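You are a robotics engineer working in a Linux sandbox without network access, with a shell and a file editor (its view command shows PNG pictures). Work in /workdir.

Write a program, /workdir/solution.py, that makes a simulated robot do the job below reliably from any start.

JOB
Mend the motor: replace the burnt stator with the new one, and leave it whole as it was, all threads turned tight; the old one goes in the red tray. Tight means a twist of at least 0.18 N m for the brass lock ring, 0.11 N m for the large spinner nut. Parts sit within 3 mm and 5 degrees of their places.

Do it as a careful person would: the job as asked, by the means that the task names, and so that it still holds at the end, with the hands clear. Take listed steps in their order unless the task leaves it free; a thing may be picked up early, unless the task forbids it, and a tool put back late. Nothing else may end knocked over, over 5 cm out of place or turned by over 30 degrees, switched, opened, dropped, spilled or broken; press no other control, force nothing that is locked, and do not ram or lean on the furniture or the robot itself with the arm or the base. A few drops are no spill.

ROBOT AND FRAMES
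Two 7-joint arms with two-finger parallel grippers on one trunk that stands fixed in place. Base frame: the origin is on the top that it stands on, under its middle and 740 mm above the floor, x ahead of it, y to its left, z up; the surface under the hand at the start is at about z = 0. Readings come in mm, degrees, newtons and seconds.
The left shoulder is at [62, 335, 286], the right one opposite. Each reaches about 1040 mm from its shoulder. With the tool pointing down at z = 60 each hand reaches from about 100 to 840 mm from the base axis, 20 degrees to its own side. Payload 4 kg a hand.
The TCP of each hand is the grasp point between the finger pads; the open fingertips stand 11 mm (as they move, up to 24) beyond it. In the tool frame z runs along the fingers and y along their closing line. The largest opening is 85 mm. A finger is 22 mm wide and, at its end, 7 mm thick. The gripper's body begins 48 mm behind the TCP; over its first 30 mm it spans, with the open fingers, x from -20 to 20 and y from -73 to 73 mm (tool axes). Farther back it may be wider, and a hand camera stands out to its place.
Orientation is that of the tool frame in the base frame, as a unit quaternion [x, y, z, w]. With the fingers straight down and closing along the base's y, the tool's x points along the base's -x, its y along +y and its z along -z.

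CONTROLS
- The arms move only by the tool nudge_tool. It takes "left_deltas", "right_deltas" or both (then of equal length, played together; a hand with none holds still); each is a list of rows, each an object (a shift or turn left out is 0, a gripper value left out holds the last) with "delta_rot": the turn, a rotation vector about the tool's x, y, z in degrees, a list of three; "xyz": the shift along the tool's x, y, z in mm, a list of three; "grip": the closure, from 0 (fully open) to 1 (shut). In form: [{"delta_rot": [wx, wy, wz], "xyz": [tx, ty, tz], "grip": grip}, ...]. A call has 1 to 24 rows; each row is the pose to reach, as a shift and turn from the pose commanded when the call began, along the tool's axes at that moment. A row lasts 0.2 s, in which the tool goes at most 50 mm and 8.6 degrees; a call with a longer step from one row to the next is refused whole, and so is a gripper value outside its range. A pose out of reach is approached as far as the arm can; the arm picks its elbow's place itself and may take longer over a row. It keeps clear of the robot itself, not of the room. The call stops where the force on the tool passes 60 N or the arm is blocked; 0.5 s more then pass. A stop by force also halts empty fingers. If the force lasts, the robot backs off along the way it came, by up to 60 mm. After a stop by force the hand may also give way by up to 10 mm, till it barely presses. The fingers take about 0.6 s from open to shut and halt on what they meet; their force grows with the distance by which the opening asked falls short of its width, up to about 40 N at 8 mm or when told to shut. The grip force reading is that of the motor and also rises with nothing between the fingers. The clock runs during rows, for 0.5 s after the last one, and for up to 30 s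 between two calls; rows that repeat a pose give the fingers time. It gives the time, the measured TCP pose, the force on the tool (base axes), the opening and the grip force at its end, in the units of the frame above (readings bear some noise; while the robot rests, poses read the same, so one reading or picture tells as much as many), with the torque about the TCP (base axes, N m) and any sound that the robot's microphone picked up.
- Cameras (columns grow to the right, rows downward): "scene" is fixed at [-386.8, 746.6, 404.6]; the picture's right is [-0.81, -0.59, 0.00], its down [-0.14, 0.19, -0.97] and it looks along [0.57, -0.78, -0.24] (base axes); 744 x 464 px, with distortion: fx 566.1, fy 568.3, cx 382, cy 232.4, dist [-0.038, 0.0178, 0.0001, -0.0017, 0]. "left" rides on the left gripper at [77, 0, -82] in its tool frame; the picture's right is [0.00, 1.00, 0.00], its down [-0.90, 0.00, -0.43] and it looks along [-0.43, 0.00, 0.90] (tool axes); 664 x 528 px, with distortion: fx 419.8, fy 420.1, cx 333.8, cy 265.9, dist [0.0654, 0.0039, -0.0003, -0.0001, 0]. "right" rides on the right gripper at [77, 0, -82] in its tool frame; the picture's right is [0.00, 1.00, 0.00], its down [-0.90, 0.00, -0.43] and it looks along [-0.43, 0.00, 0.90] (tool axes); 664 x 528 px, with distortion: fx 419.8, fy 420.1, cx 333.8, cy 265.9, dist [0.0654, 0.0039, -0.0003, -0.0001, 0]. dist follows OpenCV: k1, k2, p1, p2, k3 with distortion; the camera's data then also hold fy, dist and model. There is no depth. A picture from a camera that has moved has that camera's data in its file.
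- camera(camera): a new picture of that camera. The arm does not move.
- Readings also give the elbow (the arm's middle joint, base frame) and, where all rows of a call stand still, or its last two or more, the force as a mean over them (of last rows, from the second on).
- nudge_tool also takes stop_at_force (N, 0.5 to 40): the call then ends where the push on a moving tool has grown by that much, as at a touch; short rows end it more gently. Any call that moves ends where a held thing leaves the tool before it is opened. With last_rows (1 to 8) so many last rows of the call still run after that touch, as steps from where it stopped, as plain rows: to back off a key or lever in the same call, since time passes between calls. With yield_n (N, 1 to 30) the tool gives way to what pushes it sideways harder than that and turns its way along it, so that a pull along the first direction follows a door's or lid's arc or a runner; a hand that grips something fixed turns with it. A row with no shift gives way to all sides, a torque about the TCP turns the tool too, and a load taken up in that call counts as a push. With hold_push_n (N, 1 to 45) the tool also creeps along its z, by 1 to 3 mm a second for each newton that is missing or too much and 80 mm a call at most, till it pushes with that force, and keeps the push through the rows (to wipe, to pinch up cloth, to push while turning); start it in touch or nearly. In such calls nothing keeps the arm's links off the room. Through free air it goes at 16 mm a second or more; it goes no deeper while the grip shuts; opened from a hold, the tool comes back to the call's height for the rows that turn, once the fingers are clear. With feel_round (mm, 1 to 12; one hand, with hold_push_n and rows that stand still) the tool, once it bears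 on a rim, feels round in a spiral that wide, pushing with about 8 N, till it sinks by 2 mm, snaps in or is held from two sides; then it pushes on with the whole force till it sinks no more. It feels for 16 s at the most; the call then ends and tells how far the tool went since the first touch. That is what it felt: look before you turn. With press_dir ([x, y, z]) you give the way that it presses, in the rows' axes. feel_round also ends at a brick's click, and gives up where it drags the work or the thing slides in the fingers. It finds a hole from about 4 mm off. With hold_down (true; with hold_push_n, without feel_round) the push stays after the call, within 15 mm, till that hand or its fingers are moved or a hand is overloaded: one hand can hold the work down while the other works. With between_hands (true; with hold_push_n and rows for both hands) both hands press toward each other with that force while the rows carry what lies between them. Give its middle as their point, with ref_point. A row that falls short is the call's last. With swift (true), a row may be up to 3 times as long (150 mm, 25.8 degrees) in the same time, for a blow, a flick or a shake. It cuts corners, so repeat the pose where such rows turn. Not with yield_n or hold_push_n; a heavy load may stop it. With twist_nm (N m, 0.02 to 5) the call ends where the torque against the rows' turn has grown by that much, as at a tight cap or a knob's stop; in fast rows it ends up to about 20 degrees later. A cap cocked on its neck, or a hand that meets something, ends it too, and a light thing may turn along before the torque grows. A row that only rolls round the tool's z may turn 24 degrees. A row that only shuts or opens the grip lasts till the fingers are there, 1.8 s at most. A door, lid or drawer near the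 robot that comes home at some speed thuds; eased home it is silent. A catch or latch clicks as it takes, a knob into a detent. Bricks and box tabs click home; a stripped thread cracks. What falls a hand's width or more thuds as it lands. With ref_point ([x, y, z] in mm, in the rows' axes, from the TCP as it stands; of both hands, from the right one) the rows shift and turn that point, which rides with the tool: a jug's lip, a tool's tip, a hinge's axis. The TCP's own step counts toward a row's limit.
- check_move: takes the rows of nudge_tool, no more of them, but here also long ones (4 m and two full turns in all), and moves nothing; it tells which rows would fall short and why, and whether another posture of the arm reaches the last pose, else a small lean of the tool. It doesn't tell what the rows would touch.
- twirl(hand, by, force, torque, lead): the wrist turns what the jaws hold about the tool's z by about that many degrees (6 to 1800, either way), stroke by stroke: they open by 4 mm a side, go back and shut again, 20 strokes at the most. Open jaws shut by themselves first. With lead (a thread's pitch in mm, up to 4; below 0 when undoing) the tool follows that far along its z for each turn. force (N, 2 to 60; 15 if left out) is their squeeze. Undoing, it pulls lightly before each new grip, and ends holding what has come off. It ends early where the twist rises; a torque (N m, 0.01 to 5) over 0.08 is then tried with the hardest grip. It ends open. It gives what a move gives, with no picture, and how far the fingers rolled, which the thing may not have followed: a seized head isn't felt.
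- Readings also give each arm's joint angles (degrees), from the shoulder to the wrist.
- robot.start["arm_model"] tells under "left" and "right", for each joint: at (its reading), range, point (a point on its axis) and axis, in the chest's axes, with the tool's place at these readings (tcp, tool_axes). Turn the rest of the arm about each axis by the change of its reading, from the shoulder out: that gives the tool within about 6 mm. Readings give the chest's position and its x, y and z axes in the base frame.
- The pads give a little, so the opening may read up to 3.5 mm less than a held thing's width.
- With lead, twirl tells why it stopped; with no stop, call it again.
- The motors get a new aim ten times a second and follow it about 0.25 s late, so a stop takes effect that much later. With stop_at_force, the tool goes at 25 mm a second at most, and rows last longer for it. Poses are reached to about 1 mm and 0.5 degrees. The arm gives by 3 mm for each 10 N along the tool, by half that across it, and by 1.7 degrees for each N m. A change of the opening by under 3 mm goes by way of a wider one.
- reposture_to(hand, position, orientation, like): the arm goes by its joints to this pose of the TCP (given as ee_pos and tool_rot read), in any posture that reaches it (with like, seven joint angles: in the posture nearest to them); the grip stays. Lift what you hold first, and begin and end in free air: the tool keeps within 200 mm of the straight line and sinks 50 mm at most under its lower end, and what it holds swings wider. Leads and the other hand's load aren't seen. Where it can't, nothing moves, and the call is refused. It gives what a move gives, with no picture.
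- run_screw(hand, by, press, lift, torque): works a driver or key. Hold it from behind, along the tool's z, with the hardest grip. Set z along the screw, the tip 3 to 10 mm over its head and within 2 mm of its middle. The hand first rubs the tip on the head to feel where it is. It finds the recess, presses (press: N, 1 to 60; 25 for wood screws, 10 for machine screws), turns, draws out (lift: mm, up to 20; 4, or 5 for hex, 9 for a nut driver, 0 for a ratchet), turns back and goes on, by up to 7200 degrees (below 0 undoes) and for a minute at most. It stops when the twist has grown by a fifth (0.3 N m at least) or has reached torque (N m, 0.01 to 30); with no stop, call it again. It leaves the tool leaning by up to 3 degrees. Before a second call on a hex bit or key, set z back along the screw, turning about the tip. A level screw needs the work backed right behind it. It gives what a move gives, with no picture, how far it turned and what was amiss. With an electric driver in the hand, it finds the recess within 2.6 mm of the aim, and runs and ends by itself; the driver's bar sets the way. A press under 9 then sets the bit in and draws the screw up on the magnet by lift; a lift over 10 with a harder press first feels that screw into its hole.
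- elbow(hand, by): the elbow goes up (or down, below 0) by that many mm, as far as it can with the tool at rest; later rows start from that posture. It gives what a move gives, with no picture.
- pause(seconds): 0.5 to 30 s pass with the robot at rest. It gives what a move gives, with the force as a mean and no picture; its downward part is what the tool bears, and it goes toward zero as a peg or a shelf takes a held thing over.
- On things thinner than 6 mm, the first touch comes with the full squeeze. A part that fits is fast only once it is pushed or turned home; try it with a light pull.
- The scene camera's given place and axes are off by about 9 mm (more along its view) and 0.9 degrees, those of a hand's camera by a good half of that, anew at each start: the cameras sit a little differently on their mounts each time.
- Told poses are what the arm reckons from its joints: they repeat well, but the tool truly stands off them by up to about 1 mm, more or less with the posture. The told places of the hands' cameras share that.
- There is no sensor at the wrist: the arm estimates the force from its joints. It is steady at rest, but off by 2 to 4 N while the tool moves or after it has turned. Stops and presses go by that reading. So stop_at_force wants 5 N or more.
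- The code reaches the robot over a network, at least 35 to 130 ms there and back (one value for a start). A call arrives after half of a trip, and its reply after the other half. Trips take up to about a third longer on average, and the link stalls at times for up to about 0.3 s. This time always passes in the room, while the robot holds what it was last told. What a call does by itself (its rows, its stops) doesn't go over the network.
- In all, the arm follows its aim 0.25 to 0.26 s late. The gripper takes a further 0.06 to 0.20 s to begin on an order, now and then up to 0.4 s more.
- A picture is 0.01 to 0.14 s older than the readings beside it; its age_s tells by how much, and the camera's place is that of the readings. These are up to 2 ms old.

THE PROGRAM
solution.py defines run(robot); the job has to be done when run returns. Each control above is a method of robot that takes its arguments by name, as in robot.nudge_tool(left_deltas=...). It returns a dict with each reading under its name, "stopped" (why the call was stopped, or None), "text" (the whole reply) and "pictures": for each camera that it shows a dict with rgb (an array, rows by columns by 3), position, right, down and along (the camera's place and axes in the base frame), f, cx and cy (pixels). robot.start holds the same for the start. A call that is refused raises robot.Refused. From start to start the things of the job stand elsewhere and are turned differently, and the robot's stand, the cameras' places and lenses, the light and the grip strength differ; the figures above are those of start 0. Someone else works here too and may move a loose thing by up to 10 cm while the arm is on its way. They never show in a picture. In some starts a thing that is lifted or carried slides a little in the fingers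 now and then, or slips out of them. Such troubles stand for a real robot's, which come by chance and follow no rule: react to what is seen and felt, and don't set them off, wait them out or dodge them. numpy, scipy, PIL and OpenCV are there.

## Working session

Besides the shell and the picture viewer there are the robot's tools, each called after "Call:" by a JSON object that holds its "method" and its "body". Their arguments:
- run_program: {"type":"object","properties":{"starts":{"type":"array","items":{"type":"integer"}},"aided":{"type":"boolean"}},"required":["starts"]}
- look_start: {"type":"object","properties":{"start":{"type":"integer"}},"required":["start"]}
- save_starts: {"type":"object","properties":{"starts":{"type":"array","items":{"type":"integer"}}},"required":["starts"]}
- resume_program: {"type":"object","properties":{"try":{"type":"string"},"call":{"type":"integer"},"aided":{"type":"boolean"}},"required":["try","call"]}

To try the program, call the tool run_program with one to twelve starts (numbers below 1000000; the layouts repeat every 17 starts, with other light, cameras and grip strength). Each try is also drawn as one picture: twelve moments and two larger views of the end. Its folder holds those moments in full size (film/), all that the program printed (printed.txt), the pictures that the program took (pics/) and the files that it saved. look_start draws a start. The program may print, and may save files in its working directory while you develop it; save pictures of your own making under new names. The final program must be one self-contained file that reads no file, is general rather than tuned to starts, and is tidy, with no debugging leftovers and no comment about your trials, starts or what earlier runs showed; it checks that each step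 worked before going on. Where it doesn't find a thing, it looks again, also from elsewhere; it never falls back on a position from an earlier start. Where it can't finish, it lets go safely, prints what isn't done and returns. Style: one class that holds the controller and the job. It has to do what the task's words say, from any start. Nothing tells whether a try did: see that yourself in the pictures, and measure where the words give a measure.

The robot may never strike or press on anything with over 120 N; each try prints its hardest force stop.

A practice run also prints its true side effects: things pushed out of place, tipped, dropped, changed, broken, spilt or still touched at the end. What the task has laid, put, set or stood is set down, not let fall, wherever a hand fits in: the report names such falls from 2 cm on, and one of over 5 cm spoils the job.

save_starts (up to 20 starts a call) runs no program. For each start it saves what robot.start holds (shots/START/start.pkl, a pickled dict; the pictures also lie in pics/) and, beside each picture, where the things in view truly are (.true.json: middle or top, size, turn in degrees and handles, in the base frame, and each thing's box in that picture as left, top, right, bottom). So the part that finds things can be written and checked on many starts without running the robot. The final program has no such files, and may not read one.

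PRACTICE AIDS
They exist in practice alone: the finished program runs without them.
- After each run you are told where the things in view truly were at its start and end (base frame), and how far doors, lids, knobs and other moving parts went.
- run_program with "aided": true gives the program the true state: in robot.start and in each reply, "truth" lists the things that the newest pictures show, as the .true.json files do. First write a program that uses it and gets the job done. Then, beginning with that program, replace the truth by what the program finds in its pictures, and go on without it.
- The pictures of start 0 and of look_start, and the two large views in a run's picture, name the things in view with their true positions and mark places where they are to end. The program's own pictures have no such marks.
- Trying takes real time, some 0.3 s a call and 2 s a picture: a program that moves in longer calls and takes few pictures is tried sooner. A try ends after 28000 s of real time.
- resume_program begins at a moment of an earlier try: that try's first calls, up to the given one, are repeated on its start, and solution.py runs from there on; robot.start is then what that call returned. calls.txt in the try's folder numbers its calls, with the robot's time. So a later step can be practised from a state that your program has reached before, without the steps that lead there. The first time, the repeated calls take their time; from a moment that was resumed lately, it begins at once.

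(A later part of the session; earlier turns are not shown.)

```bash
cd /workdir && sed -n 420,860p dev/main.py
```

```text
    def travel(self, goal):
        """Bring the hand to a pose in free air; tell whether it got there with its load."""
        goal, loaded = np.array(goal, float), self.held is not None
        for _ in range(3):
            distance = np.linalg.norm((goal - self.at) * (1 - RAISE))
            legs = int(distance / 220 + abs(goal[4] - self.at[4]) / 15) + 1
            for leg in np.array_split(self.route(goal), legs) if distance > 4 else [goal]:
                arrived = self.move(leg, step=18 if loaded else 28)
                if loaded and not self.holding():
                    return False
                if not arrived:
                    break
                self.raise_elbow(140)
            else:
                self.trim()
                return True
            self.move(np.r_[self.at[:4], self.at[4] / 2] + RAISE * 30)
            self.raise_elbow(50)
        raise RuntimeError('the arm was stopped on its way')

    # ---------------------------------------------------------------- seeing

    def look(self):
        """A picture from the working hand, tied to the pose that the arm reports."""
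        picture = self.robot.camera(camera=self.hand)['pictures'][self.hand]
        tool = Rotation.from_quat(self.reading('tool_rot'))
        return Record(picture=picture, tool=tool, gap=float(self.reading('finger_gap')),
                      position=self.reading('ee_pos') + tool.apply(CAMERA_MOUNT),
                      axes=np.array([picture['right'], picture['down'], picture['along']]).T)

    def project(self, view, points):
        """The pixels of points, and whether they are in the picture and clear of the fingers."""
        lens = view.picture
        rays = points - (view.position + view.axes @ self.mount_error[:3])
        seen = rays @ (view.axes @ Rotation.from_rotvec(self.mount_error[3:], degrees=True).as_matrix())
        x, y = (seen[..., k] / np.maximum(seen[..., 2], 1) for k in (0, 1))
        k1, k2, p1, p2, k3 = lens.get('dist', np.zeros(5))
        r2 = np.minimum(x * x + y * y, 2)
        bulge = 1 + r2 * (k1 + r2 * (k2 + r2 * k3))
        u = lens['cx'] + lens['f'] * (x * bulge + 2 * p1 * x * y + p2 * (r2 + 2 * x * x))
        v = lens['cy'] + lens.get('fy', lens['f']) * (y * bulge + p1 * (r2 + 2 * y * y) + 2 * p2 * x * y)
        rows, columns = lens['rgb'].shape[:2]
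        back, side, ahead = np.moveaxis(rays @ view.tool.as_matrix() * [-1, 1, 1], -1, 0)
        hidden = ((ahead * 62 < back * (84 + self.fingertip(view.gap)))
                  & (np.abs(side * 80 + back * self.mount_error[0]) > back * view.gap / 2))
        return np.stack([u, v], -1), (r2 < 2) & (u > 0) & (u < columns - 1) & (v > 0) & (v < rows - 1) & ~hidden

    def colours(self, view, points):
        """The balanced colours that a picture shows at a grid of points, and which of them it shows."""
        pixels, seen = self.project(view, points)
        image = (view.picture['rgb'] / self.white).astype(np.float32)
        pixels = np.clip(pixels, -1, 4000).astype(np.float32)
        return cv2.remap(image, pixels, None, cv2.INTER_LINEAR, borderMode=cv2.BORDER_REPLICATE), seen

    @staticmethod
    def patch(centre, half, cell):
        """A level square grid of points."""
        steps = np.arange(-round(half / cell), round(half / cell) + 1) * cell
        return centre + np.dstack([*np.meshgrid(steps, steps, indexing='ij'), np.zeros((len(steps),) * 2)])

    @staticmethod
    def peak(score, points):
        """The place and the value of a score's highest point."""
        i, j = np.unravel_index(np.argmax(score), score.shape)
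        near = np.s_[max(i - 2, 0):i + 3, max(j - 2, 0):j + 3]
        weights = np.maximum(score[near] - np.median(score[near]), 0) + 1e-9
        return np.tensordot(weights, points[near], 2) / weights.sum(), float(score[i, j])

    @staticmethod
    def tinted(image, tint, cell=MAP_CELL, least_saturation=0.42):
        """Where an image has one of the colours of the job's things."""
        hue, saturation, value = cv2.split(cv2.cvtColor(cv2.GaussianBlur(image, (0, 0), 0.8), cv2.COLOR_RGB2HSV))
        if tint in ('pale', 'dark'):
            size = 2 * int((20 if tint == 'pale' else 36) / cell) + 1
            around = cv2.medianBlur(np.clip(value, 0, 255).astype(np.uint8), min(size, 255))
            if tint == 'pale':
                return (value > 1.12 * around) & (saturation < 0.3)
            return value < np.maximum(0.7 * around, 42)
        low, high = {'red': (-25, 13), 'copper': (13, 34), 'brass': (33, 62)}[tint]
        return ((hue - low) % 360 < high - low) & (saturation > least_saturation) & (value > 35)

    @staticmethod
    def bench_coloured(image, seen):
        """Where the seen part of an image has its commonest colour, which is the bench's."""
        shade = np.log(cv2.GaussianBlur(image, (0, 0), 1.5) + 5)
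        chroma = shade - shade.mean(2, keepdims=True)
        bench = np.median(chroma[seen & (shade.mean(2) < np.log(100))], axis=0)
        return seen & (np.linalg.norm(chroma - bench, axis=2) < 0.65 * np.linalg.norm(bench))

    @staticmethod
    def rectangles(mask):
        """The middle, length, width and direction of each patch in a mask of the map."""
        outlines, _ = cv2.findContours(mask.T.astype(np.uint8, order='C'), cv2.RETR_EXTERNAL, cv2.CHAIN_APPROX_SIMPLE)
        for middle, sides, yaw in map(cv2.minAreaRect, outlines):
            yield (np.r_[MAP_CORNER + np.multiply(middle, MAP_CELL), 0], max(sides) * MAP_CELL, min(sides) * MAP_CELL,
                   yaw + 90 * (sides[1] > sides[0]))

    def spot(self, view, part, foot, reach):
        """Where a picture shows a part's foot within reach of a place, or None."""
        cell = 0.3 if reach < 30 else 1.0
        points = self.patch(foot + UP * part.face, reach + part.radius + 18, cell)
        image, seen = self.colours(view, points)
        offsets = self.patch(np.zeros(3), part.radius + 14, cell)
        radius, angle = self.span(offsets), np.arctan2(offsets[..., 1], offsets[..., 0])

        def mean(field, weights, factor=1.0):
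            return cv2.filter2D(field.astype(np.float32), -1, (weights * factor / weights.sum()).astype(np.float32))

        smooth = cv2.GaussianBlur(np.log(image + 12), (0, 0), max(0.4 / cell, 0.7))
        dx, dy = np.gradient(smooth, cell, axis=(0, 1))
        power = (dx * dx + dy * dy).sum(2) + 1e-9
        weight = 1 / (power + 0.12 * np.sqrt(power))
        rims = sum(np.exp(-0.5 * ((radius - edge) / (0.7 * cell)) ** 2) / edge for edge in part.edges)
        roundness = (mean((dx * dx - dy * dy).sum(2) * weight, rims, np.cos(2 * angle))
                     + mean((2 * dx * dy).sum(2) * weight, rims, np.sin(2 * angle)))
        tint = self.tinted(image, part.tint, cell)
        band = (radius > part.band[0]) & (radius < part.band[1])
        colour = mean(tint, band) - mean(tint & seen, np.abs(radius - part.radius - 10) < 4)
        likely = roundness == ndimage.maximum_filter(roundness, int(3 / cell) | 1)
        likely &= self.span(points - foot) <= reach
        if part is not self.held:
            likely &= mean(seen, band) > 0.7
            if foot[2] >= part.seat:
                likely &= (colour > 0.3) | (roundness > 0.53)
            else:
                likely &= (colour > 0.3) & (roundness > part.roundness)
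                others = [other.foot for other in self.parts if other is not part and other.foot is not None]
                for taken in [self.motor.centre, *others]:
                    likely &= self.span(points - taken) > 24
        place, score = self.peak(roundness * ndimage.maximum_filter(likely, 5), points)
        return place - UP * part.face if score > 0.15 else None

    def propeller_yaw(self, view):
        """The direction of the blades that is nearest to the one last known."""
        yaws = self.rotor.yaw + np.arange(-90.0, 90.0)
        along = np.r_[-90:-32:3, 33:91:3]
        shades, seen = [], True
        for side in (-13, -3, 3, 13):
            line = np.stack(np.broadcast_arrays(along, side, BLADE_LEVEL), 1)
            image, shown = self.colours(view, self.rotor.foot + self.turned(line, yaws[:, None]))
            shades.append(np.log(image[..., [0, 2]].mean(2) + 12))
            seen = seen & shown
        ridge = np.clip(np.minimum(shades[1] - shades[0], shades[2] - shades[3]), 0, 0.3) * seen
        score = ndimage.gaussian_filter1d(ridge.sum(1), 2, mode='wrap')
        return yaws[np.argmax(score)] if score.max() > 0.5 else None

    def screw_map(self, view, centre, half, cell):
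        """How much each point round a place looks like a screw head of the motor's plate."""
        points = self.patch(centre, half + 6, cell)
        image, seen = self.colours(view, points)
        template = np.clip((self.span(self.patch(np.zeros(3), 6, cell)) - 4) / 0.8 + 0.5, 0, 1).astype(np.float32)
        match = cv2.matchTemplate(image.mean(2), template, cv2.TM_CCOEFF_NORMED)
        return np.pad(match, len(template) // 2) * ndimage.minimum_filter(seen, len(template)), points

    def find_motor(self, views):
        """The red bell that has the plate's four screws round it."""
        best, found = 2.0, None
        for view in views:
            level = np.r_[view.position[:2], self.rotor.seat + self.rotor.face]
            points = self.patch(level, 360, MAP_CELL)
            image, seen = self.colours(view, points)
            red = ndimage.gaussian_filter((self.tinted(image, 'red') & seen).astype(float), 8)
            for bell in points[(red == ndimage.maximum_filter(red, 25)) & (red > 0.08) & (red < 0.6)]:
                match, grid = self.screw_map(view, np.r_[bell[:2], SCREWS[0, 2]], 100, 1.0)
                match = ndimage.gaussian_filter(ndimage.maximum_filter(match, 5), 1)
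                for yaw in range(-90, 90, 2):
                    shifts = np.round(self.turned(SCREWS, yaw)[:, :2]).astype(int)
                    votes = sum(np.roll(match, -shift, (0, 1)) ** 2 for shift in shifts)
                    centre, score = self.peak(votes * (self.span(grid - bell) < 25), grid)
                    if score > best:
                        best, found = score, Record(centre=centre * (1 - UP), yaw=yaw)
        return found

    def find_leaflet(self, views):
        """The middle of the leaflet's foot and the way it leans, from its bright outline."""
        across, slope = np.array([0.0, 1.0, 0.0]), LEAFLET_TOP / np.linalg.norm(LEAFLET_TOP)
        edges = [(across * wide, slope) for wide in np.linspace(-190, 190, 10)]
        edges += [(across * side * LEAFLET_HALF_WIDTH + slope * high, -across * side)
                  for side, high in product((-1, 1), np.linspace(20, 200, 5))]
        edges += [(across * side * LEAFLET_HALF_WIDTH + [deep, 0, 0], -across * side)
                  for side, deep in product((-1, 1), np.linspace(30, 170, 3))]
        outline, inward = np.array(edges).transpose(1, 0, 2)
        best = np.array([[330.0, 0.0, 0.0]])
        for step, counts, keep in ((16, (13, 25, 9), 60), (5.3, (2, 2, 2), 20), (1.5, (2, 2, 2), 1)):
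            axes = [np.arange(-count, count + 1) * step * scale for count, scale in zip(counts, (1, 1, 0.3))]
            guesses = (best[:, None] + np.array(list(product(*axes)))).reshape(-1, 3)
            feet, yaws, total = guesses[:, None] * (1 - UP), guesses[:, 2:], 0
            for view in views:
                (inner, seen_in), (outer, seen_out) = (
                    self.colours(view, feet + self.turned(outline + inward * shift, yaws))
                    for shift in (0.8 * step + 2, -0.8 * step - 2))
                contrast = np.log((inner.min(2) + 12) / (outer.min(2) + 12))
                total = total + np.clip(contrast, -0.7, 0.7) * (seen_in & seen_out)
            foot, sides = total[:, :10].sum(1), total[:, 10:].sum(1)
            order = np.argsort(-np.maximum(foot, 0) * sides)[:keep]
            best = guesses[order]
        return Record(centre=best[0] * (1 - UP), yaw=best[0, 2]) if min(foot[order], sides[order]) > 2.5 else None

    def find_tray(self, views):
        """The red rectangle of the tray's size."""
        best, found = 16.0, None
        for view in views:
            image, seen = self.colours(view, self.cells + UP * (TRAY_RIM - 2))
            for middle, length, width, yaw in self.rectangles(self.tinted(image, 'red') & seen):
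                misfit = max(abs(length - 2 * TRAY_HALF[0]), abs(width - 2 * TRAY_HALF[1]))
                if misfit < best:
                    best, found = misfit, Record(centre=middle, yaw=yaw)
        return found

    def tray_stands(self, view):
        """Whether, ahead of the held part, a picture shows the tray's red where it was and none beside it."""
        points = self.patch(self.tray.centre + UP * (TRAY_RIM - 2), 130, MAP_CELL)
        image, seen = self.colours(view, points)
        red = self.tinted(image, 'red')
        seen &= self.turned(points - self.at[:3], -self.at[3])[..., 0] > 8
        inside = seen & self.over(self.tray, points, np.subtract(TRAY_HALF, 6))
        outside = seen & ~self.over(self.tray, points, np.add(TRAY_HALF, 10))
        return (red & inside).sum() > 0.85 * inside.sum() and (red & outside).sum() < 0.08 * inside.sum()

    def find_loose(self, views, part):
        """A part that lies anywhere in these pictures."""
        for view in views:
            rough = self.spot(view, part, view.position * (1 - UP), 0.75 * view.position[2] + 40)
            foot = None if rough is None else self.spot(view, part, self.grounded(rough), 10)
            if foot is not None:
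                return foot
        return None

    def find_askew(self, views, part, near):
        """A part that has fallen near a place and leans or stands on its rim: a patch as long
        as the part is wide, which stands out from its ground in most of the pictures."""
        ground = self.relief()
        inland = self.depth_in(ndimage.binary_fill_holes(self.bare | (ground[3] > 0))) > 14
        points = self.cells + UP * (part.radius + PLATE_TOP * self.over(self.motor, self.cells, PLATE_HALF)[..., None])
        votes = np.zeros(MAP_SHAPE)
        for view in views:
            image, seen = self.colours(view, points)
            tint = self.tinted(image, part.tint, least_saturation=0.25).astype(np.uint8)
            odd = np.where(self.bare & (ground[3] == 0), ~self.bench_coloured(image, seen),
                           cv2.morphologyEx(tint, cv2.MORPH_CLOSE, self.disc(0.7 * part.height)))
            votes += (odd - 0.7) * (seen & (self.span(self.cells - view.position) < 0.7 * view.position[2]))
        patches = ((votes > 0.5) & inland & (ground[0] <= PLATE_TOP)).astype(np.uint8)
        patches = cv2.morphologyEx(patches, cv2.MORPH_CLOSE, self.disc(4))
        best, found = part.radius + 8, None
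        for middle, length, width, yaw in self.rectangles(patches):
            misfit = (abs(length - 2 * part.radius) + abs(width - part.height - 4) / 2 + self.span(middle - near) / 30
                      + 5 * (self.span(part.misses[:, :3] - middle) < 25).sum())
            if misfit < best:
                best, found, part.yaw = misfit, self.grounded(middle), yaw
        return found

    def map_bench(self, views):
        """Mark where some picture shows the bare bench, which ends at a wall."""
        for view in views:
            self.bare |= self.bench_coloured(*self.colours(view, self.cells))
        self.wall = self.cells[self.bare][:, 0].max() + 10

    def calibrate(self, views):
        """Fit the camera's seat on the hand and the motor's place to the screws seen in these pictures."""
        sightings = []
        for view, screw in product(views, SCREWS):
            expected = self.motor.centre + self.turned(screw, self.motor.yaw)
            place, score = self.peak(*self.screw_map(view, expected, 18, 0.3))
            if score > 0.85:
                sightings.append((view, screw, self.project(view, place)[0]))

        def misfit(values):
            self.mount_error, self.motor = values[:6], Record(centre=np.r_[values[6:8], 0], yaw=values[8])
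            errors = [self.project(view, self.motor.centre + self.turned(screw, self.motor.yaw))[0] - pixel
                      for view, screw, pixel in sightings]
            return np.concatenate([values[:3] / 15, values[3:6] / 1.5, *errors])

        if len(sightings) < 3:
            raise RuntimeError("the screws of the motor's plate were not seen")
        values = np.r_[self.mount_error, self.motor.centre[:2], self.motor.yaw]
        for loss in ('soft_l1', 'cauchy'):
            values = least_squares(misfit, values, loss=loss).x
        return int((np.linalg.norm(misfit(values)[6:].reshape(-1, 2), axis=1) < 1).sum())

    def balance_colours(self, views):
        """Measure the camera's colour cast on the motor's grey plate."""
        strips = self.turned([[(x, y, PLATE_TOP) for y in range(-44, 45, 4)] for x in (-46, 46)], self.motor.yaw)
        samples = [self.colours(view, self.motor.centre + strips) for view in views]
        self.white = np.median(np.vstack([image[seen] for image, seen in samples]), axis=0) / [100, 100, 105]

    def find_terminal(self, views):
        """Tell the plate's two ends apart by the green terminal block."""
        yaws = self.motor.yaw + np.array([0, 180])
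        ends = self.motor.centre + self.turned(self.patch(TERMINAL, 4, 2).reshape(-1, 3), yaws[:, None])
        samples = [self.colours(view, ends) for view in views]
        self.motor.yaw = yaws[np.argmax(sum((image @ [-1, 2, -1] * seen).sum(1) for image, seen in samples))]

    def look_from(self, pose):
        self.travel(pose)
        return self.look()

    def look_down(self, point, height, heading=None):
        """Look at a place from about this far above it, from a side where the hand has room."""
        headings = self.bearing(point) + np.arange(-150, 151, 10)
        poses = np.array([np.r_[point + UP * (height + more) + self.turned([-back, 0, 0], turn), turn, 0]
                          for more, back, turn in product((0, 40, 90, 160, 240), (0, 50, 100), headings)])
        wanted = self.at[3] if heading is None else heading
        cost = 0.1 * np.linalg.norm(poses[:, :3] - point - UP * height, axis=1) + 0.1 * np.abs(poses[:, 3] - wanted)
        return self.look_from(self.best_pose(poses, self.body(), 'look', cost=cost))

    def survey(self):
        """Find the things of the job, and measure the motor's axis and the camera's seat."""
        self.reposture('right', (150, -650, 400, -100, 0))
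        self.reposture('left', (350, 280, 400, -80, 0))
        views = []
        for poses in (SURVEY, SECOND_SURVEY):
            views += [self.look_from(pose) for pose in poses]
            self.motor = self.find_motor(views)
            self.leaflet = self.find_leaflet(views)
            self.tray = self.find_tray(views)
            missing = [name for name in ('motor', 'leaflet', 'tray') if not getattr(self, name)]
            if not missing:
                break
        else:
            raise RuntimeError(f'the {missing[0]} was not found')
        self.calibrate(views)
        self.note_mounted(self.rotor)
        close = []
        for turn, height in ((0, 240), (-70, 170), (10, 160), (100, 170)):
            close.append(self.look_down(self.motor.centre, height, self.bearing(self.motor.centre) + turn))
            agreeing = self.calibrate(views + close)
        if agreeing < 10:
            raise RuntimeError("the motor's axis could not be measured")
        self.balance_colours(close)
        self.find_terminal(close)
        self.leaflet = self.find_leaflet(views + close[:1]) or self.leaflet
        self.tray = self.find_tray(views) or self.tray
        self.map_bench(views)
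        for part in (self.burnt, self.collar, self.ring, self.rotor):
            self.note_mounted(part)
        self.rotor.yaw = self.first_yaw = next((yaw for yaw in map(self.propeller_yaw, close) if yaw is not None), None)
        if self.first_yaw is None:
            raise RuntimeError('the propeller was not seen')
        self.fresh.foot = self.find_loose(close[:1] + views[::-1], self.fresh)
        if self.fresh.foot is None:
            self.search(self.fresh, self.motor.centre - [0, 120, 0])

    def note_mounted(self, part):
        part.foot, part.mounted = self.motor.centre + UP * part.seat, True

    def views_round(self, near, height):
        """One new picture after another: first of a place from three sides, then of the whole bench."""
        near = near * (1 - UP)
        self.move(self.at + RAISE * max(0, 150 - self.at[2]))
        if not self.holding():
            self.set_gap(FULL_GAP)
        for more, turn in ((0, 0), (0, 90), (80, -80)):
            yield self.look_down(near, height + more, self.bearing(near) + turn)
        for pose in SURVEY[::-1] + SECOND_SURVEY[::-1]:
            yield self.look_from(pose)

    def search(self, part, near, off_post=False):
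        """Find a part that is not where it was: it may have fallen on the post, lie anywhere or stand on its rim."""
        part.foot, part.mounted, part.on_rim = None, False, False
        seat, views = self.motor.centre + UP * part.seat, []
        off_post = off_post or self.span(near - seat) > 20
        for view in self.views_round(near, 200):
            part.foot = self.find_loose([view], part)
            if part.foot is None and not off_post and self.spot(view, part, seat, 3) is not None:
                self.note_mounted(part)
            if part.foot is not None:
                if part is self.rotor:
                    part.yaw = self.propeller_yaw(view) or part.yaw
                return
            views.append(view)
        if part is not self.rotor:
            part.foot, part.on_rim = self.find_askew(views, part, near), True
        if part.foot is None:
            raise RuntimeError(f'the {part.name} was not found')

    def search_tray(self):
        for view in self.views_round(self.tray.centre, 240):
            if tray := self.find_tray([view]):
                self.tray = tray
                return
        raise RuntimeError('the red tray was not found again')

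    # ---------------------------------------------------------------- handling

    @staticmethod
    def opening(part):
        return 2 * part.radius + 14

    def grips(self, part):
        return abs(self.reading('finger_gap') + 1 - (part.height if part.on_rim else 2 * part.radius)) < 4

    def holding(self):
        """Whether the held part is still gripped as it was. If it has slipped and the fingers
        have caught it by another place, it is lowered until it rests before they open."""
        part = self.held
        if part and not self.grips(part):
            self.held, part.foot, part.mounted = None, None, False
            if self.reading('finger_gap') > 3:
                self.feel(self.fingertip(0) + 1, 7)
                self.set_gap(self.opening(part))
        return self.held is not None

    def grasp_poses(self, part, headings, tilts=(0,), offsets=(0,)):
        """The poses that put the pads round a part, which lies so far off their middles.
        Those are left out in which leaning pads would cover too little of its side."""
        heading, tilt, offset = np.array(list(product(headings, tilts, offsets)), float).T
        uncovered = (PAD_HALF_WIDTH + offset * np.sign(tilt)) * np.abs(np.sin(np.radians(tilt)))
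        poses = np.c_[part.foot + np.outer(part.grip + uncovered, UP), heading, tilt]
        poses[:, :3] -= self.frame(poses).apply(np.outer(offset, [1, 0, 0]) + UP * self.fingertip(2 * part.radius))
        return poses[uncovered <= (part.face - part.grip) / 2]

    def carry_poses(self, feet, headings, leans=(0,)):
        """The poses that put the held part, upright or leaning so much, with its foot at one of these places."""
        poses = np.array([(*foot, heading, lean) for foot, heading, lean in product(feet, headings, leans)], float)
        poses[:, 2] += self.held.radius * np.abs(np.sin(np.radians(poses[:, 4])))
        poses[:, 4] += self.grasp[4]
        poses[:, :3] += poses[:, :3] - self.carried(self.held.foot, poses)
        return poses

    def carried(self, point, pose):
        """Where a point of the held part, given as it was when gripped, is with the hand at a pose."""
        return pose[..., :3] + (self.frame(pose) * self.frame(self.grasp).inv()).apply(point - self.grasp[:3])

    def headings(self, point, step=10):
        return self.bearing(point) + np.arange(-150, 151, step)

    def reach_down(self, part, pose):
        """Lower the open fingers round a part; tell whether they got there untouched."""
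        top = 2 * part.radius if part.on_rim else part.face
        return (self.move(pose + RAISE * (top - part.grip + 5), step=15)
                and (self.feel(pose[2], 12) or self.at[2] < pose[2] + 1.5))

    def close_on(self, part):
        """Shut the fingers on a part and note how it sits in them; tell whether it is held.
        One that has fallen and stands on its rim is pinched by its faces."""
        self.set_gap(0)
        part.on_rim = not part.mounted and part is not self.rotor and 2 < self.reading('finger_gap') < part.height + 3
        if not self.grips(part):
            self.set_gap(self.opening(part))
            return False
        self.held, self.grasp = part, self.measured()
```

```bash
cd /workdir && sed -n 860,1335p dev/main.py
```

```text
        self.held, self.grasp = part, self.measured()
        self.seen_in_hand = self.spot(self.look(), part, part.foot, 8)
        return True

    def slid(self):
        """Whether the held part has shifted in the fingers since they shut on it; less strict after each new grip."""
        part = self.held
        first = part.foot if self.seen_in_hand is None else self.seen_in_hand
        expected = self.carried(first, self.measured())
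        seen = self.spot(self.look(), part, expected, 10)
        shift = 10 if seen is None else max(self.span(seen - expected), self.span(first - part.foot) / 2)
        part.fittings += 1
        return shift > 1.3 * part.fittings

    def upside_down(self):
        """Whether the held part, after a fall, shows the chamfer of its underside.
        Once it has been turned over, this face must show more of it than the other did."""
        part = self.held
        if part.chamfer_limit == np.inf:
            return False
        view = self.look()
        foot = self.spot(view, part, self.carried(part.foot, self.measured()), 10)
        if foot is not None:
            spoke = np.outer(part.edges[0] + np.array([-0.4, 0.0, 0.5, 0.9]), [1, 0, 0]) + UP * part.face
            angles = self.at[3] + np.arange(-part.arc, part.arc + 1, 4)
            image, _ = self.colours(view, foot + self.turned(spoke, angles[:, None]))
            steps = np.diff(ndimage.gaussian_filter1d(np.log(image + 12), 1.5, axis=0), axis=1)
            bore, _, chamfer = np.linalg.norm(steps, axis=2).mean(0)
            part.overturned = chamfer / bore > part.chamfer_limit
            part.chamfer_limit = max(chamfer / bore, part.chamfer_limit)
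        return part.overturned

    def let_go(self, foot):
        """Open the fingers from a part that rests at a place, and rise to where it can be seen."""
        part, self.held = self.held, None
        part.foot, part.mounted = foot, False
        part.yaw += self.at[3] - self.grasp[3]
        self.set_gap(self.opening(part))
        if part.on_rim:
            self.tip_over(part)
        self.move(self.at + RAISE * LOOK_HEIGHT, step=15)

    def tip_over(self, part):
        """Lay a part that stands on its rim between the open fingers flat, by pushing its top with one of them."""
        start = self.grasp_poses(part, [self.at[3]])[0] + RAISE * 1.4 * part.radius
        ways = self.turned([0, 1, 0], self.at[3] + np.array([0, 180]))
        ends = start + np.pad(ways, ((0, 0), (0, 2))) * (self.gap / 2 + 0.7 * part.radius)
        way = np.argmax(self.slack(ends, self.body(), [part.name]))
        self.move([start, ends[way]], step=5)
        part.foot, part.on_rim = part.foot + ways[way] * (part.radius + part.height / 2), False

    def plan_grip(self, part):
        """A pose and an opening for gripping a loose part, or None if it is hemmed in. In a corner the
        grip is narrower and more askew, and a part that stands on its rim there is taken by its top."""
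        for tight, step, offsets, margin in ((False, 10, (0,), 4), (True, 5, (0, -4, 4, -8, 8), 2)):
            shape, headings, tilts = part, self.headings(part.foot, step), range(-40, 41, step)
            if part is self.rotor:
                headings = part.yaw + np.add.outer([-720, -360, 0, 360, 720], ROTOR_GRIPS).ravel()
                tilts = range(-20, 21, 10) if tight else (0, -10, 10)
            elif part.on_rim:
                headings = headings[np.abs(self.wrapped(headings - part.yaw, 180)) < 20]
                if tight:
                    top = 2 * part.radius
                    shape = Record(foot=part.foot, radius=part.height / 2 + 2, grip=top - 12, face=top)
            elif part.overturned:
                tilts, offsets = (0, -10, 10), (-OVERHANG,)
            gap = self.opening(shape) - 6 * tight
            poses, body = self.grasp_poses(shape, headings, tilts, offsets), self.hand_points(gap)
            if self.slack(poses, body, [part.name]).max() >= margin:
                cost = 0.4 * np.abs(self.frame(poses).inv().apply(part.foot + UP * shape.grip - poses[:, :3])[:, 0])
                cost += 10 * (np.abs(self.wrapped(poses[:, 3:4] - part.misses[:, 3], 180)) < 25).sum(1)
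                return self.best_pose(poses, body, f'grip the {part.name}', [part.name], cost=cost), gap
        return None

    def drag_clear(self, part):
        """Slide a small part that is hemmed in toward freer ground, with the shut fingertips lightly on its top."""
        if part is self.rotor:
            raise RuntimeError('there is no room to grip the rotor')
        level = self.depth_in(np.abs(self.relief([part.name, 'bracket'])[0] - part.foot[2]) < 5)
        room = np.minimum(level, part.radius + 8) + 0.5 * np.minimum(self.depth_in(self.relief()[0] <= POST_TOP), 90)
        goal, _ = self.peak(room * (np.abs(self.span(self.cells - part.foot) - 22) < 8), self.cells)
        slide = np.r_[goal[:2] - part.foot[:2], 0, 0, 0]
        touch = UP * part.face + slide[:3] * 0.6 * part.radius / self.span(slide)
        tips = Record(foot=part.foot + (UP * 2 * part.radius if part.on_rim else touch), radius=0, grip=0, face=0)
        poses = self.grasp_poses(tips, self.headings(goal), range(-40, 41, 10), (0, -PAD_HALF_WIDTH, PAD_HALF_WIDTH))
        body = self.hand_points(0)
        pose = self.best_pose(poses, body, f'reach the {part.name}', [part.name],
                              cost=100.0 * (self.slack(poses + slide, body, [part.name]) == 0))
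        self.set_gap(0)
        self.travel(pose + RAISE * CARRY_HEIGHT)
        self.feel(pose[2] - 8, 7)
        self.move([self.at - RAISE * 2, self.at - RAISE * 2 + slide], step=2, stop_at_force=25)
        self.sync()
        part.misses = np.vstack([part.misses, pose])
        self.search(part, goal, off_post=True)

    def find_close(self, part):
        """Come over a loose part and look at it, following it if it has been moved; give the pose for gripping it.
        If it lies under the blades, the rotor is put elsewhere first."""
        for _ in range(8):
            if part is not self.rotor and self.under_blades(part.foot, part.radius + 10):
                self.transfer(self.rotor, self.put_aside)
            if not (plan := self.plan_grip(part)):
                self.drag_clear(part)
                continue
            pose, gap = plan
            self.set_gap(gap)
            view = self.look_from(pose + RAISE * LOOK_HEIGHT)
            if part.on_rim:
                return pose
            planned, yaw = part.foot, part.yaw
            part.foot = self.spot(view, part, planned, 14)
            if part.foot is None:
                self.search(part, planned)
                continue
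            if part is self.rotor:
                part.yaw = self.propeller_yaw(view) or yaw
            if self.span(part.foot - planned) < 3 and abs(part.yaw - yaw) < 10:
                return pose + np.r_[part.foot - planned, part.yaw - yaw, 0]
        raise RuntimeError(f'the {part.name} was not found from close by')

    def pick_loose(self, part):
        """Pick a part up from where it lies; tell whether it is held. A grip that misses is noted and avoided."""
        pose = self.find_close(part)
        if self.reach_down(part, pose) and self.close_on(part):
            if self.feel(pose[2] + CARRY_HEIGHT, 15) or not self.holding():
                part.misses = np.zeros((0, 5))
                return self.holding()
            self.held = None
            self.set_gap(self.opening(part))
        part.misses = np.vstack([part.misses, pose])
        self.search(part, part.foot, off_post=True)
        return False

    def set_down(self, pose):
        """Lower the held part from over a pose until it rests, and let go; tell whether it is seen standing there."""
        part = self.held
        foot = self.grounded(self.carried(part.foot, pose))
        self.feel(pose[2] - 1.5, 7)
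        if not self.holding():
            return False
        self.let_go(foot)
        part.foot = self.spot(self.look(), part, part.foot, 14)
        return part.foot is not None

    def setting_pose(self, feet, cost, enough, leans=(0,)):
        """The best pose for standing the held part on one of these places."""
        headings = self.at[3] + np.arange(-330, 331, 30)
        poses = self.carry_poses(feet, headings[np.abs(headings - self.bearing(feet.mean(0))) < 180], leans)
        return self.best_pose(poses, self.body(self.opening(self.held)), f'set the {self.held.name} down',
                              enough=enough, cost=np.repeat(cost, len(poses) // len(feet)))

    def put_aside(self):
        """Stand the held part on a free piece of the bench near the motor, behind neither mast nor leaflet."""
        room = self.depth_in(self.bare & (self.relief()[0] == 0))[::8, ::8]
        feet = self.cells[::8, ::8]
        away = self.span(feet - self.motor.centre)
        deep, wide, _ = np.moveaxis(self.local(self.leaflet, feet), -1, 0)
        behind = (feet[..., 0] < 20) | ((deep > 0) & (np.abs(wide) < LEAFLET_HALF_WIDTH + deep / 3))
        in_reach = np.abs(self.span(feet - self.shoulders[self.hand]) - 480) < 215
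        free = (room > self.held.radius + 12) & (away < 400) & in_reach & ~behind
        if not free.any():
            raise RuntimeError(f'there is no free place for the {self.held.name}')
        feet = feet[free]
        from_mast = self.span(feet - [40, 0, 0])
        cost = 0.08 * away[free] - 0.15 * np.minimum(room[free], 60) - 0.12 * np.minimum(from_mast, 150)
        if self.held is self.rotor and not self.fresh.mounted:
            cost -= 0.15 * np.minimum(self.span(feet - self.fresh.foot), 130)
        if abs(self.grasp[4]) > 5:
            upright = self.carry_poses(feet, self.headings(self.at, 30), [-self.grasp[4]])
            slack = self.slack(upright, self.hand_points(self.opening(self.held)))
            cost -= np.minimum(slack.reshape(len(feet), -1).max(1), 20)
        pose = self.setting_pose(feet, cost, 28)
        return self.travel(pose + RAISE * CARRY_HEIGHT) and self.set_down(pose)

    def turn_over(self):
        """Put the held part aside the other way up: the right hand pinches its faces where it
        overhangs the pads, rolls half a turn and hands it back."""
        part = self.held
        if not self.travel(self.carry_poses([HANDOVER - UP * part.height / 2], [90])[0]):
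            return
        rest = np.array(self.reply['right_ee_pos']), Rotation.from_quat(self.reply['right_tool_rot'])
        pinch = HANDOVER - [0, part.radius - OVERHANG + self.fingertip(part.height), 0]
        clear, wide = pinch - [0, 60, 0], part.height + 14
        axes = Rotation.from_quat([0, 1, 1, 0])
        self.assist(clear, axes, wide)
        self.assist(pinch, axes, wide)
        if abs(self.assist(pinch, axes, 0) - part.height) < 4:
            self.set_gap(FULL_GAP)
            for _ in range(2):
                axes = axes * Rotation.from_euler('z', -90, degrees=True)
                self.assist(pinch, axes, 0)
            self.set_gap(0)
            part.overturned = False
        self.assist(pinch, axes, wide)
        self.assist(clear, axes, wide)
        self.assist(*rest, FULL_GAP)
        if self.holding():
            self.put_aside()

    def put_in_tray(self):
        """Stand the held part in the red tray, following the tray if it has been moved."""
        for _ in range(3):
            feet = self.tray.centre + self.turned(self.patch(UP * TRAY_FLOOR, 18, 6).reshape(-1, 3), self.tray.yaw)
            pose = self.setting_pose(feet, 0.1 * self.span(feet - self.tray.centre), 14, (0, -6, -12, -18))
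            if not self.travel(pose + RAISE * (TRAY_RIM + 12)):
                return False
            if self.tray_stands(self.look()):
                return self.set_down(pose)
            self.search_tray()
            if not self.holding():
                return False
        raise RuntimeError('the red tray was not seen from close by')

    # ---------------------------------------------------------------- work at the post

    def seated(self, part):
        """A copy of a part as it sits on the post."""
        return Record(**{**vars(part), 'foot': self.motor.centre + UP * part.seat})

    def spin_plan(self, yaw, grips):
        """How to hold the rotor (heading less blade direction, one of grips) and how far to spin it on
        the post from a direction of the blades, so that they are free to rise."""
        spins = np.arange(-90, 91, 3)
        middle, seated = len(spins) // 2, self.seated(self.rotor)
        plans, bearing = [], self.bearing(seated.foot)
        for grip in grips:
            heading = bearing + self.wrapped(yaw + grip - bearing)
            poses = self.grasp_poses(seated, heading + spins)
            load = self.frame(poses[middle]).inv().apply(self.turned(BLADES, yaw) + seated.foot - poses[middle, :3])
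            spinning = np.minimum(self.slack(poses, self.hand_points(self.opening(self.rotor)), ['post']),
                                  2 * self.slack(poses, load, ['post', 'bracket']))
            rising = self.slack(poses, load, ['post'])
            for k, spin in enumerate(spins):
                room = min(rising[k], spinning[min(k, middle):max(k, middle) + 1].min(), 10)
                if room:
                    cost = 0.1 * abs(spin) + 0.05 * abs(self.wrapped(grip, 180)) + 0.01 * abs(heading - bearing)
                    plans.append((cost - room, grip, heading, spin))
        if not plans:
            raise RuntimeError('there is no room for the propeller over the motor')
        return min(plans)[1:]

    def stroke_range(self):
        """The two ends of the widest turn that the hand can make round the lock ring."""
        poses = self.grasp_poses(self.seated(self.ring), self.headings(self.motor.centre, 5))
        slack = self.slack(poses, self.hand_points(self.opening(self.ring)), ['post'])
        strokes = [(min(slack[a:b + 1].min(), 10) + 0.4 * (b - a) - 0.02 * abs(a + b - len(poses)), a, b)
                   for a in range(len(poses)) for b in range(a + 4, min(a + 25, len(poses))) if slack[a:b + 1].all()]
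        if not strokes:
            raise RuntimeError('there is no room to turn the lock ring')
        _, a, b = max(strokes)
        return poses[a], poses[b]

    def reach_to_post(self, part, pose):
        """Put the open fingers round a part on the post."""
        self.set_gap(self.opening(part))
        self.travel(pose + RAISE * (LOOK_HEIGHT if part is self.rotor else 45))
        if not self.reach_down(part, pose):
            raise RuntimeError(f'the fingers could not get round the {part.name}')

    def draw_off(self, force):
        """Lift the held part clear of the post; tell whether it came."""
        return self.holding() and self.feel(self.grasp[2] + POST_TOP + 6 - self.held.foot[2], force)

    def unscrew_ring(self):
        low, high = self.stroke_range()
        stroke = high[3] - low[3]
        self.reach_to_post(self.ring, low + RAISE * (self.ring.foot[2] - self.ring.seat))
        free = self.ring.seat + THREAD_TURNS * THREAD_PITCH
        for _ in range(int(720 * THREAD_TURNS / stroke)):
            self.set_gap(0)
            if not self.grips(self.ring):
                break
            level = self.ring.foot[2] + THREAD_PITCH * stroke / 360
            self.ring.foot[2] = min(level, free)
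            risen = RAISE * (self.ring.foot[2] - self.ring.seat)
            self.move(high + risen, swing=15)
            if level > free + 0.1 and self.close_on(self.ring):
                if self.draw_off(10) or not self.holding():
                    return
                self.held = None
            self.set_gap(self.opening(self.ring))
            self.move(low + risen, swing=20)
            self.trim()
        raise RuntimeError('the lock ring did not come off')

    def pick_mounted(self, part):
        """Take the topmost part off the post; tell whether it is held."""
        if part is self.ring:
            self.unscrew_ring()
            return self.holding()
        spin = 0
        if part is self.rotor:
            self.rotor_grip, heading, spin = self.spin_plan(part.yaw, ROTOR_GRIPS)
            pose = self.grasp_poses(part, [heading])[0]
        else:
            pose = self.best_pose(self.grasp_poses(part, self.headings(part.foot, 5)),
                                  self.hand_points(self.opening(part)), f'grip the {part.name}', ['post'])
        self.reach_to_post(part, pose)
        if not self.close_on(part):
            self.search(part, part.foot, off_post=True)
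            return False
        if spin and self.feel(pose[2] + 6, 25):
            self.move([pose + RAISE * 2, pose + RAISE * 2 + ROLL * spin], step=4, swing=4)
        if not self.draw_off(25) and self.holding():
            self.feel(pose[2], 8)
            self.let_go(part.foot)
            raise RuntimeError(f'the {part.name} is stuck on the post')
        return self.holding()

    def thread_on(self, pose, short):
        """Lower the held part over the post until so far short of a pose, trying round the aim if it catches."""
        above = pose + RAISE * (POST_TOP + 4 - self.held.seat)
        for shift in [np.zeros(3), *self.turned([1.5, 0, 0], pose[3] + np.array([0, 180, 90, 270]))]:
            aim = above + np.r_[shift, 0, 0]
            self.move(aim)
            self.feel(pose[2] + short, 10)
            if not self.holding():
                return False
            if self.reading('ee_pos')[2] < pose[2] + 4.5 or 'snap' in self.heard:
                return True
            self.move(aim, step=5)
        return False

    def snap_home(self, pose):
        """Spin the held rotor, which hangs just over its seat, to a pose and push it until it snaps in."""
        self.move(pose + RAISE * 2, swing=4)
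        for depth in (5, 8, 11):
            self.move(pose - RAISE * depth, step=1.5)
            if 'snap' in self.heard:
                self.move(pose - RAISE)
                return
        self.let_go(self.motor.centre + UP * self.rotor.seat)
        raise RuntimeError('the rotor did not snap in')

    def twist_held(self, part, turn):
        """Tighten a gripped part by a few degrees and open; the wrist's torque then drops by the twist that it held."""
        self.move(self.at - turn * ROLL, swing=2)
        loaded = self.reading('torque')[2]
        self.set_gap(self.opening(part))
        return loaded - self.reading('torque')[2]

    def tighten_ring(self):
        """Screw the ring, which rests on the start of its thread, down until it has twice held the twist asked for."""
        low, high = self.stroke_range()
        thread, rolled, twists = 360 * THREAD_TURNS, 0.0, [0.0, 0.0]

        def risen(angle):
            return RAISE * THREAD_PITCH * max(thread - angle, 0) / 360

        self.reach_to_post(self.ring, high + risen(0))
        while rolled < 2 * thread and len(twists) < 14 and twists[-2] < 1.25 * RING_TIGHT:
            self.set_gap(0)
            if not self.grips(self.ring):
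                break
            heading = self.at[3]
            ahead = rolled + heading - low[3]
            ran_free = self.move([self.at - RAISE, low + risen(ahead) - RAISE], twist_nm=0.25,
                                 swing=15 if ahead < thread - 60 else 6)
            if self.at[3] > low[3] + 5 and not ran_free and rolled + heading - self.at[3] > thread - 150:
                twists = sorted([*twists, self.twist_held(self.ring, 8)])
            rolled += max(heading - self.at[3], 10)
            self.set_gap(self.opening(self.ring))
            back = high if self.at[3] < low[3] + 20 else np.r_[high[:3], self.at[3], 0]
            self.move(back + risen(rolled), swing=20)
            self.trim()
        self.move(self.at + RAISE * LOOK_HEIGHT, step=15)
        if twists[-2] < RING_TIGHT:
            raise RuntimeError('the lock ring did not get tight')
        print(f'The lock ring held {twists[-2]:.2f} N m.')

    def tighten_nut(self):
        """Turn the spinner nut tight against the bell, which holds still once it has snapped in."""
        nut = self.part('spinner nut', radius=11, height=23, grip=3, face=23)
        nut.foot = self.rotor.foot + UP * (self.rotor.height - nut.height)
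        poses = self.grasp_poses(nut, self.rotor.yaw + NUT_FLATS + np.arange(-720, 721, 45))
        pose = self.best_pose(poses, self.hand_points(self.opening(nut)), 'grip the spinner nut', ['post'], enough=28)
        self.reach_to_post(nut, pose)
        twist = 1.4 * NUT_TIGHT
        for _ in range(12):
            self.reply = self.robot.twirl(hand=self.hand, by=30, force=30, torque=twist, lead=THREAD_PITCH)
            tight = 'torque asked' in (self.reply['stopped'] or '')
            self.sync()
            if tight:
                self.move(self.at + RAISE * LOOK_HEIGHT, step=15)
                print(f'The spinner nut held {twist:.2f} N m.')
                return
            self.move(pose)
        raise RuntimeError('the spinner nut did not get tight')

    def put_on_post(self):
        """Seat the held part on the post; tell whether it is seen to sit there.
        A part that is held awkwardly or upside down is put aside instead, to be gripped anew."""
        part, spin = self.held, 0
        seat = self.motor.centre + UP * (part.seat + (THREAD_TURNS * THREAD_PITCH if part is self.ring else 0))
        headings = self.headings(seat, 5)
        if part is self.rotor:
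            _, heading, spin = self.spin_plan(self.first_yaw, [self.grasp[3] - part.yaw])
            headings = [heading + spin]
        poses, body = self.carry_poses([seat], headings), self.body(self.opening(part))
        if abs(self.grasp[4]) > (25 if self.slack(poses, body, ['post']).any() else 3) or self.upside_down():
            self.put_aside()
            return False
        pose = self.best_pose(poses, body, f'fit the {part.name}', ['post'])
        if not self.travel(pose + RAISE * (POST_TOP + 8 - seat[2])):
            return False
        self.heard = ''
        if self.slid() or not self.thread_on(pose, 2 if part is self.rotor else -2):
            if self.holding():
                self.put_aside()
            return False
        if part is self.rotor:
            self.snap_home(self.carry_poses([seat], [pose[3] - spin])[0])
        self.let_go(seat)
        self.note_mounted(part)
        if self.spot(self.look(), part, seat, 3) is None:
            self.search(part, seat)
        return part.mounted

    # ---------------------------------------------------------------- the job

    def transfer(self, part, put):
        """Pick a part up and put it somewhere, beginning again if it slips on the way."""
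        for _ in range(12):
            if part.foot is None:
                part.overturned, part.chamfer_limit = False, part.chamfer
                self.search(part, self.at[:3])
                if part is self.burnt and self.over(self.tray, part.foot, TRAY_HALF):
                    return
            pick = self.pick_mounted if part.mounted else self.pick_loose
            if not pick(part):
                continue
            if part.on_rim:
                self.put_aside()
            elif part.overturned:
                self.turn_over()
            elif put():
                return
        raise RuntimeError(f'the {part.name} could not be brought to its place')

    def withdraw(self):
        """Set down whatever is held, and take the hand up and away from the work."""
        with suppress(RuntimeError, ValueError, self.robot.Refused):
            if self.holding():
                self.put_aside()
        if self.holding():
            self.feel(self.fingertip(0), 7)
        if self.gap == 0:
            self.set_gap(min(float(self.reading('finger_gap')) + 14, FULL_GAP))
        self.move(self.at + RAISE * max(0, 260 - self.at[2]))

    def run(self):
        steps = [('find the things', self.survey),
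                 ('take the rotor off', self.transfer, self.rotor, self.put_aside),
                 ('take the lock ring off', self.transfer, self.ring, self.put_aside),
                 ('take the collar off', self.transfer, self.collar, self.put_aside),
                 ('put the burnt stator in the tray', self.transfer, self.burnt, self.put_in_tray),
                 ('fit the new stator', self.transfer, self.fresh, self.put_on_post),
                 ('fit the collar', self.transfer, self.collar, self.put_on_post),
                 ('fit the lock ring', self.transfer, self.ring, self.put_on_post),
                 ('tighten the lock ring', self.tighten_ring),
                 ('fit the rotor', self.transfer, self.rotor, self.put_on_post),
                 ('tighten the spinner nut', self.tighten_nut)]
        try:
            while steps:
                _, action, *arguments = steps[0]
                action(*arguments)
                steps.pop(0)
            print('The motor is mended.')
        except (RuntimeError, ValueError, self.robot.Refused) as trouble:
            print(f'Stopped: {trouble}. Not done: {", ".join(step[0] for step in steps)}.')
        self.withdraw()


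def run(robot):
    MotorMender(robot).run()
```

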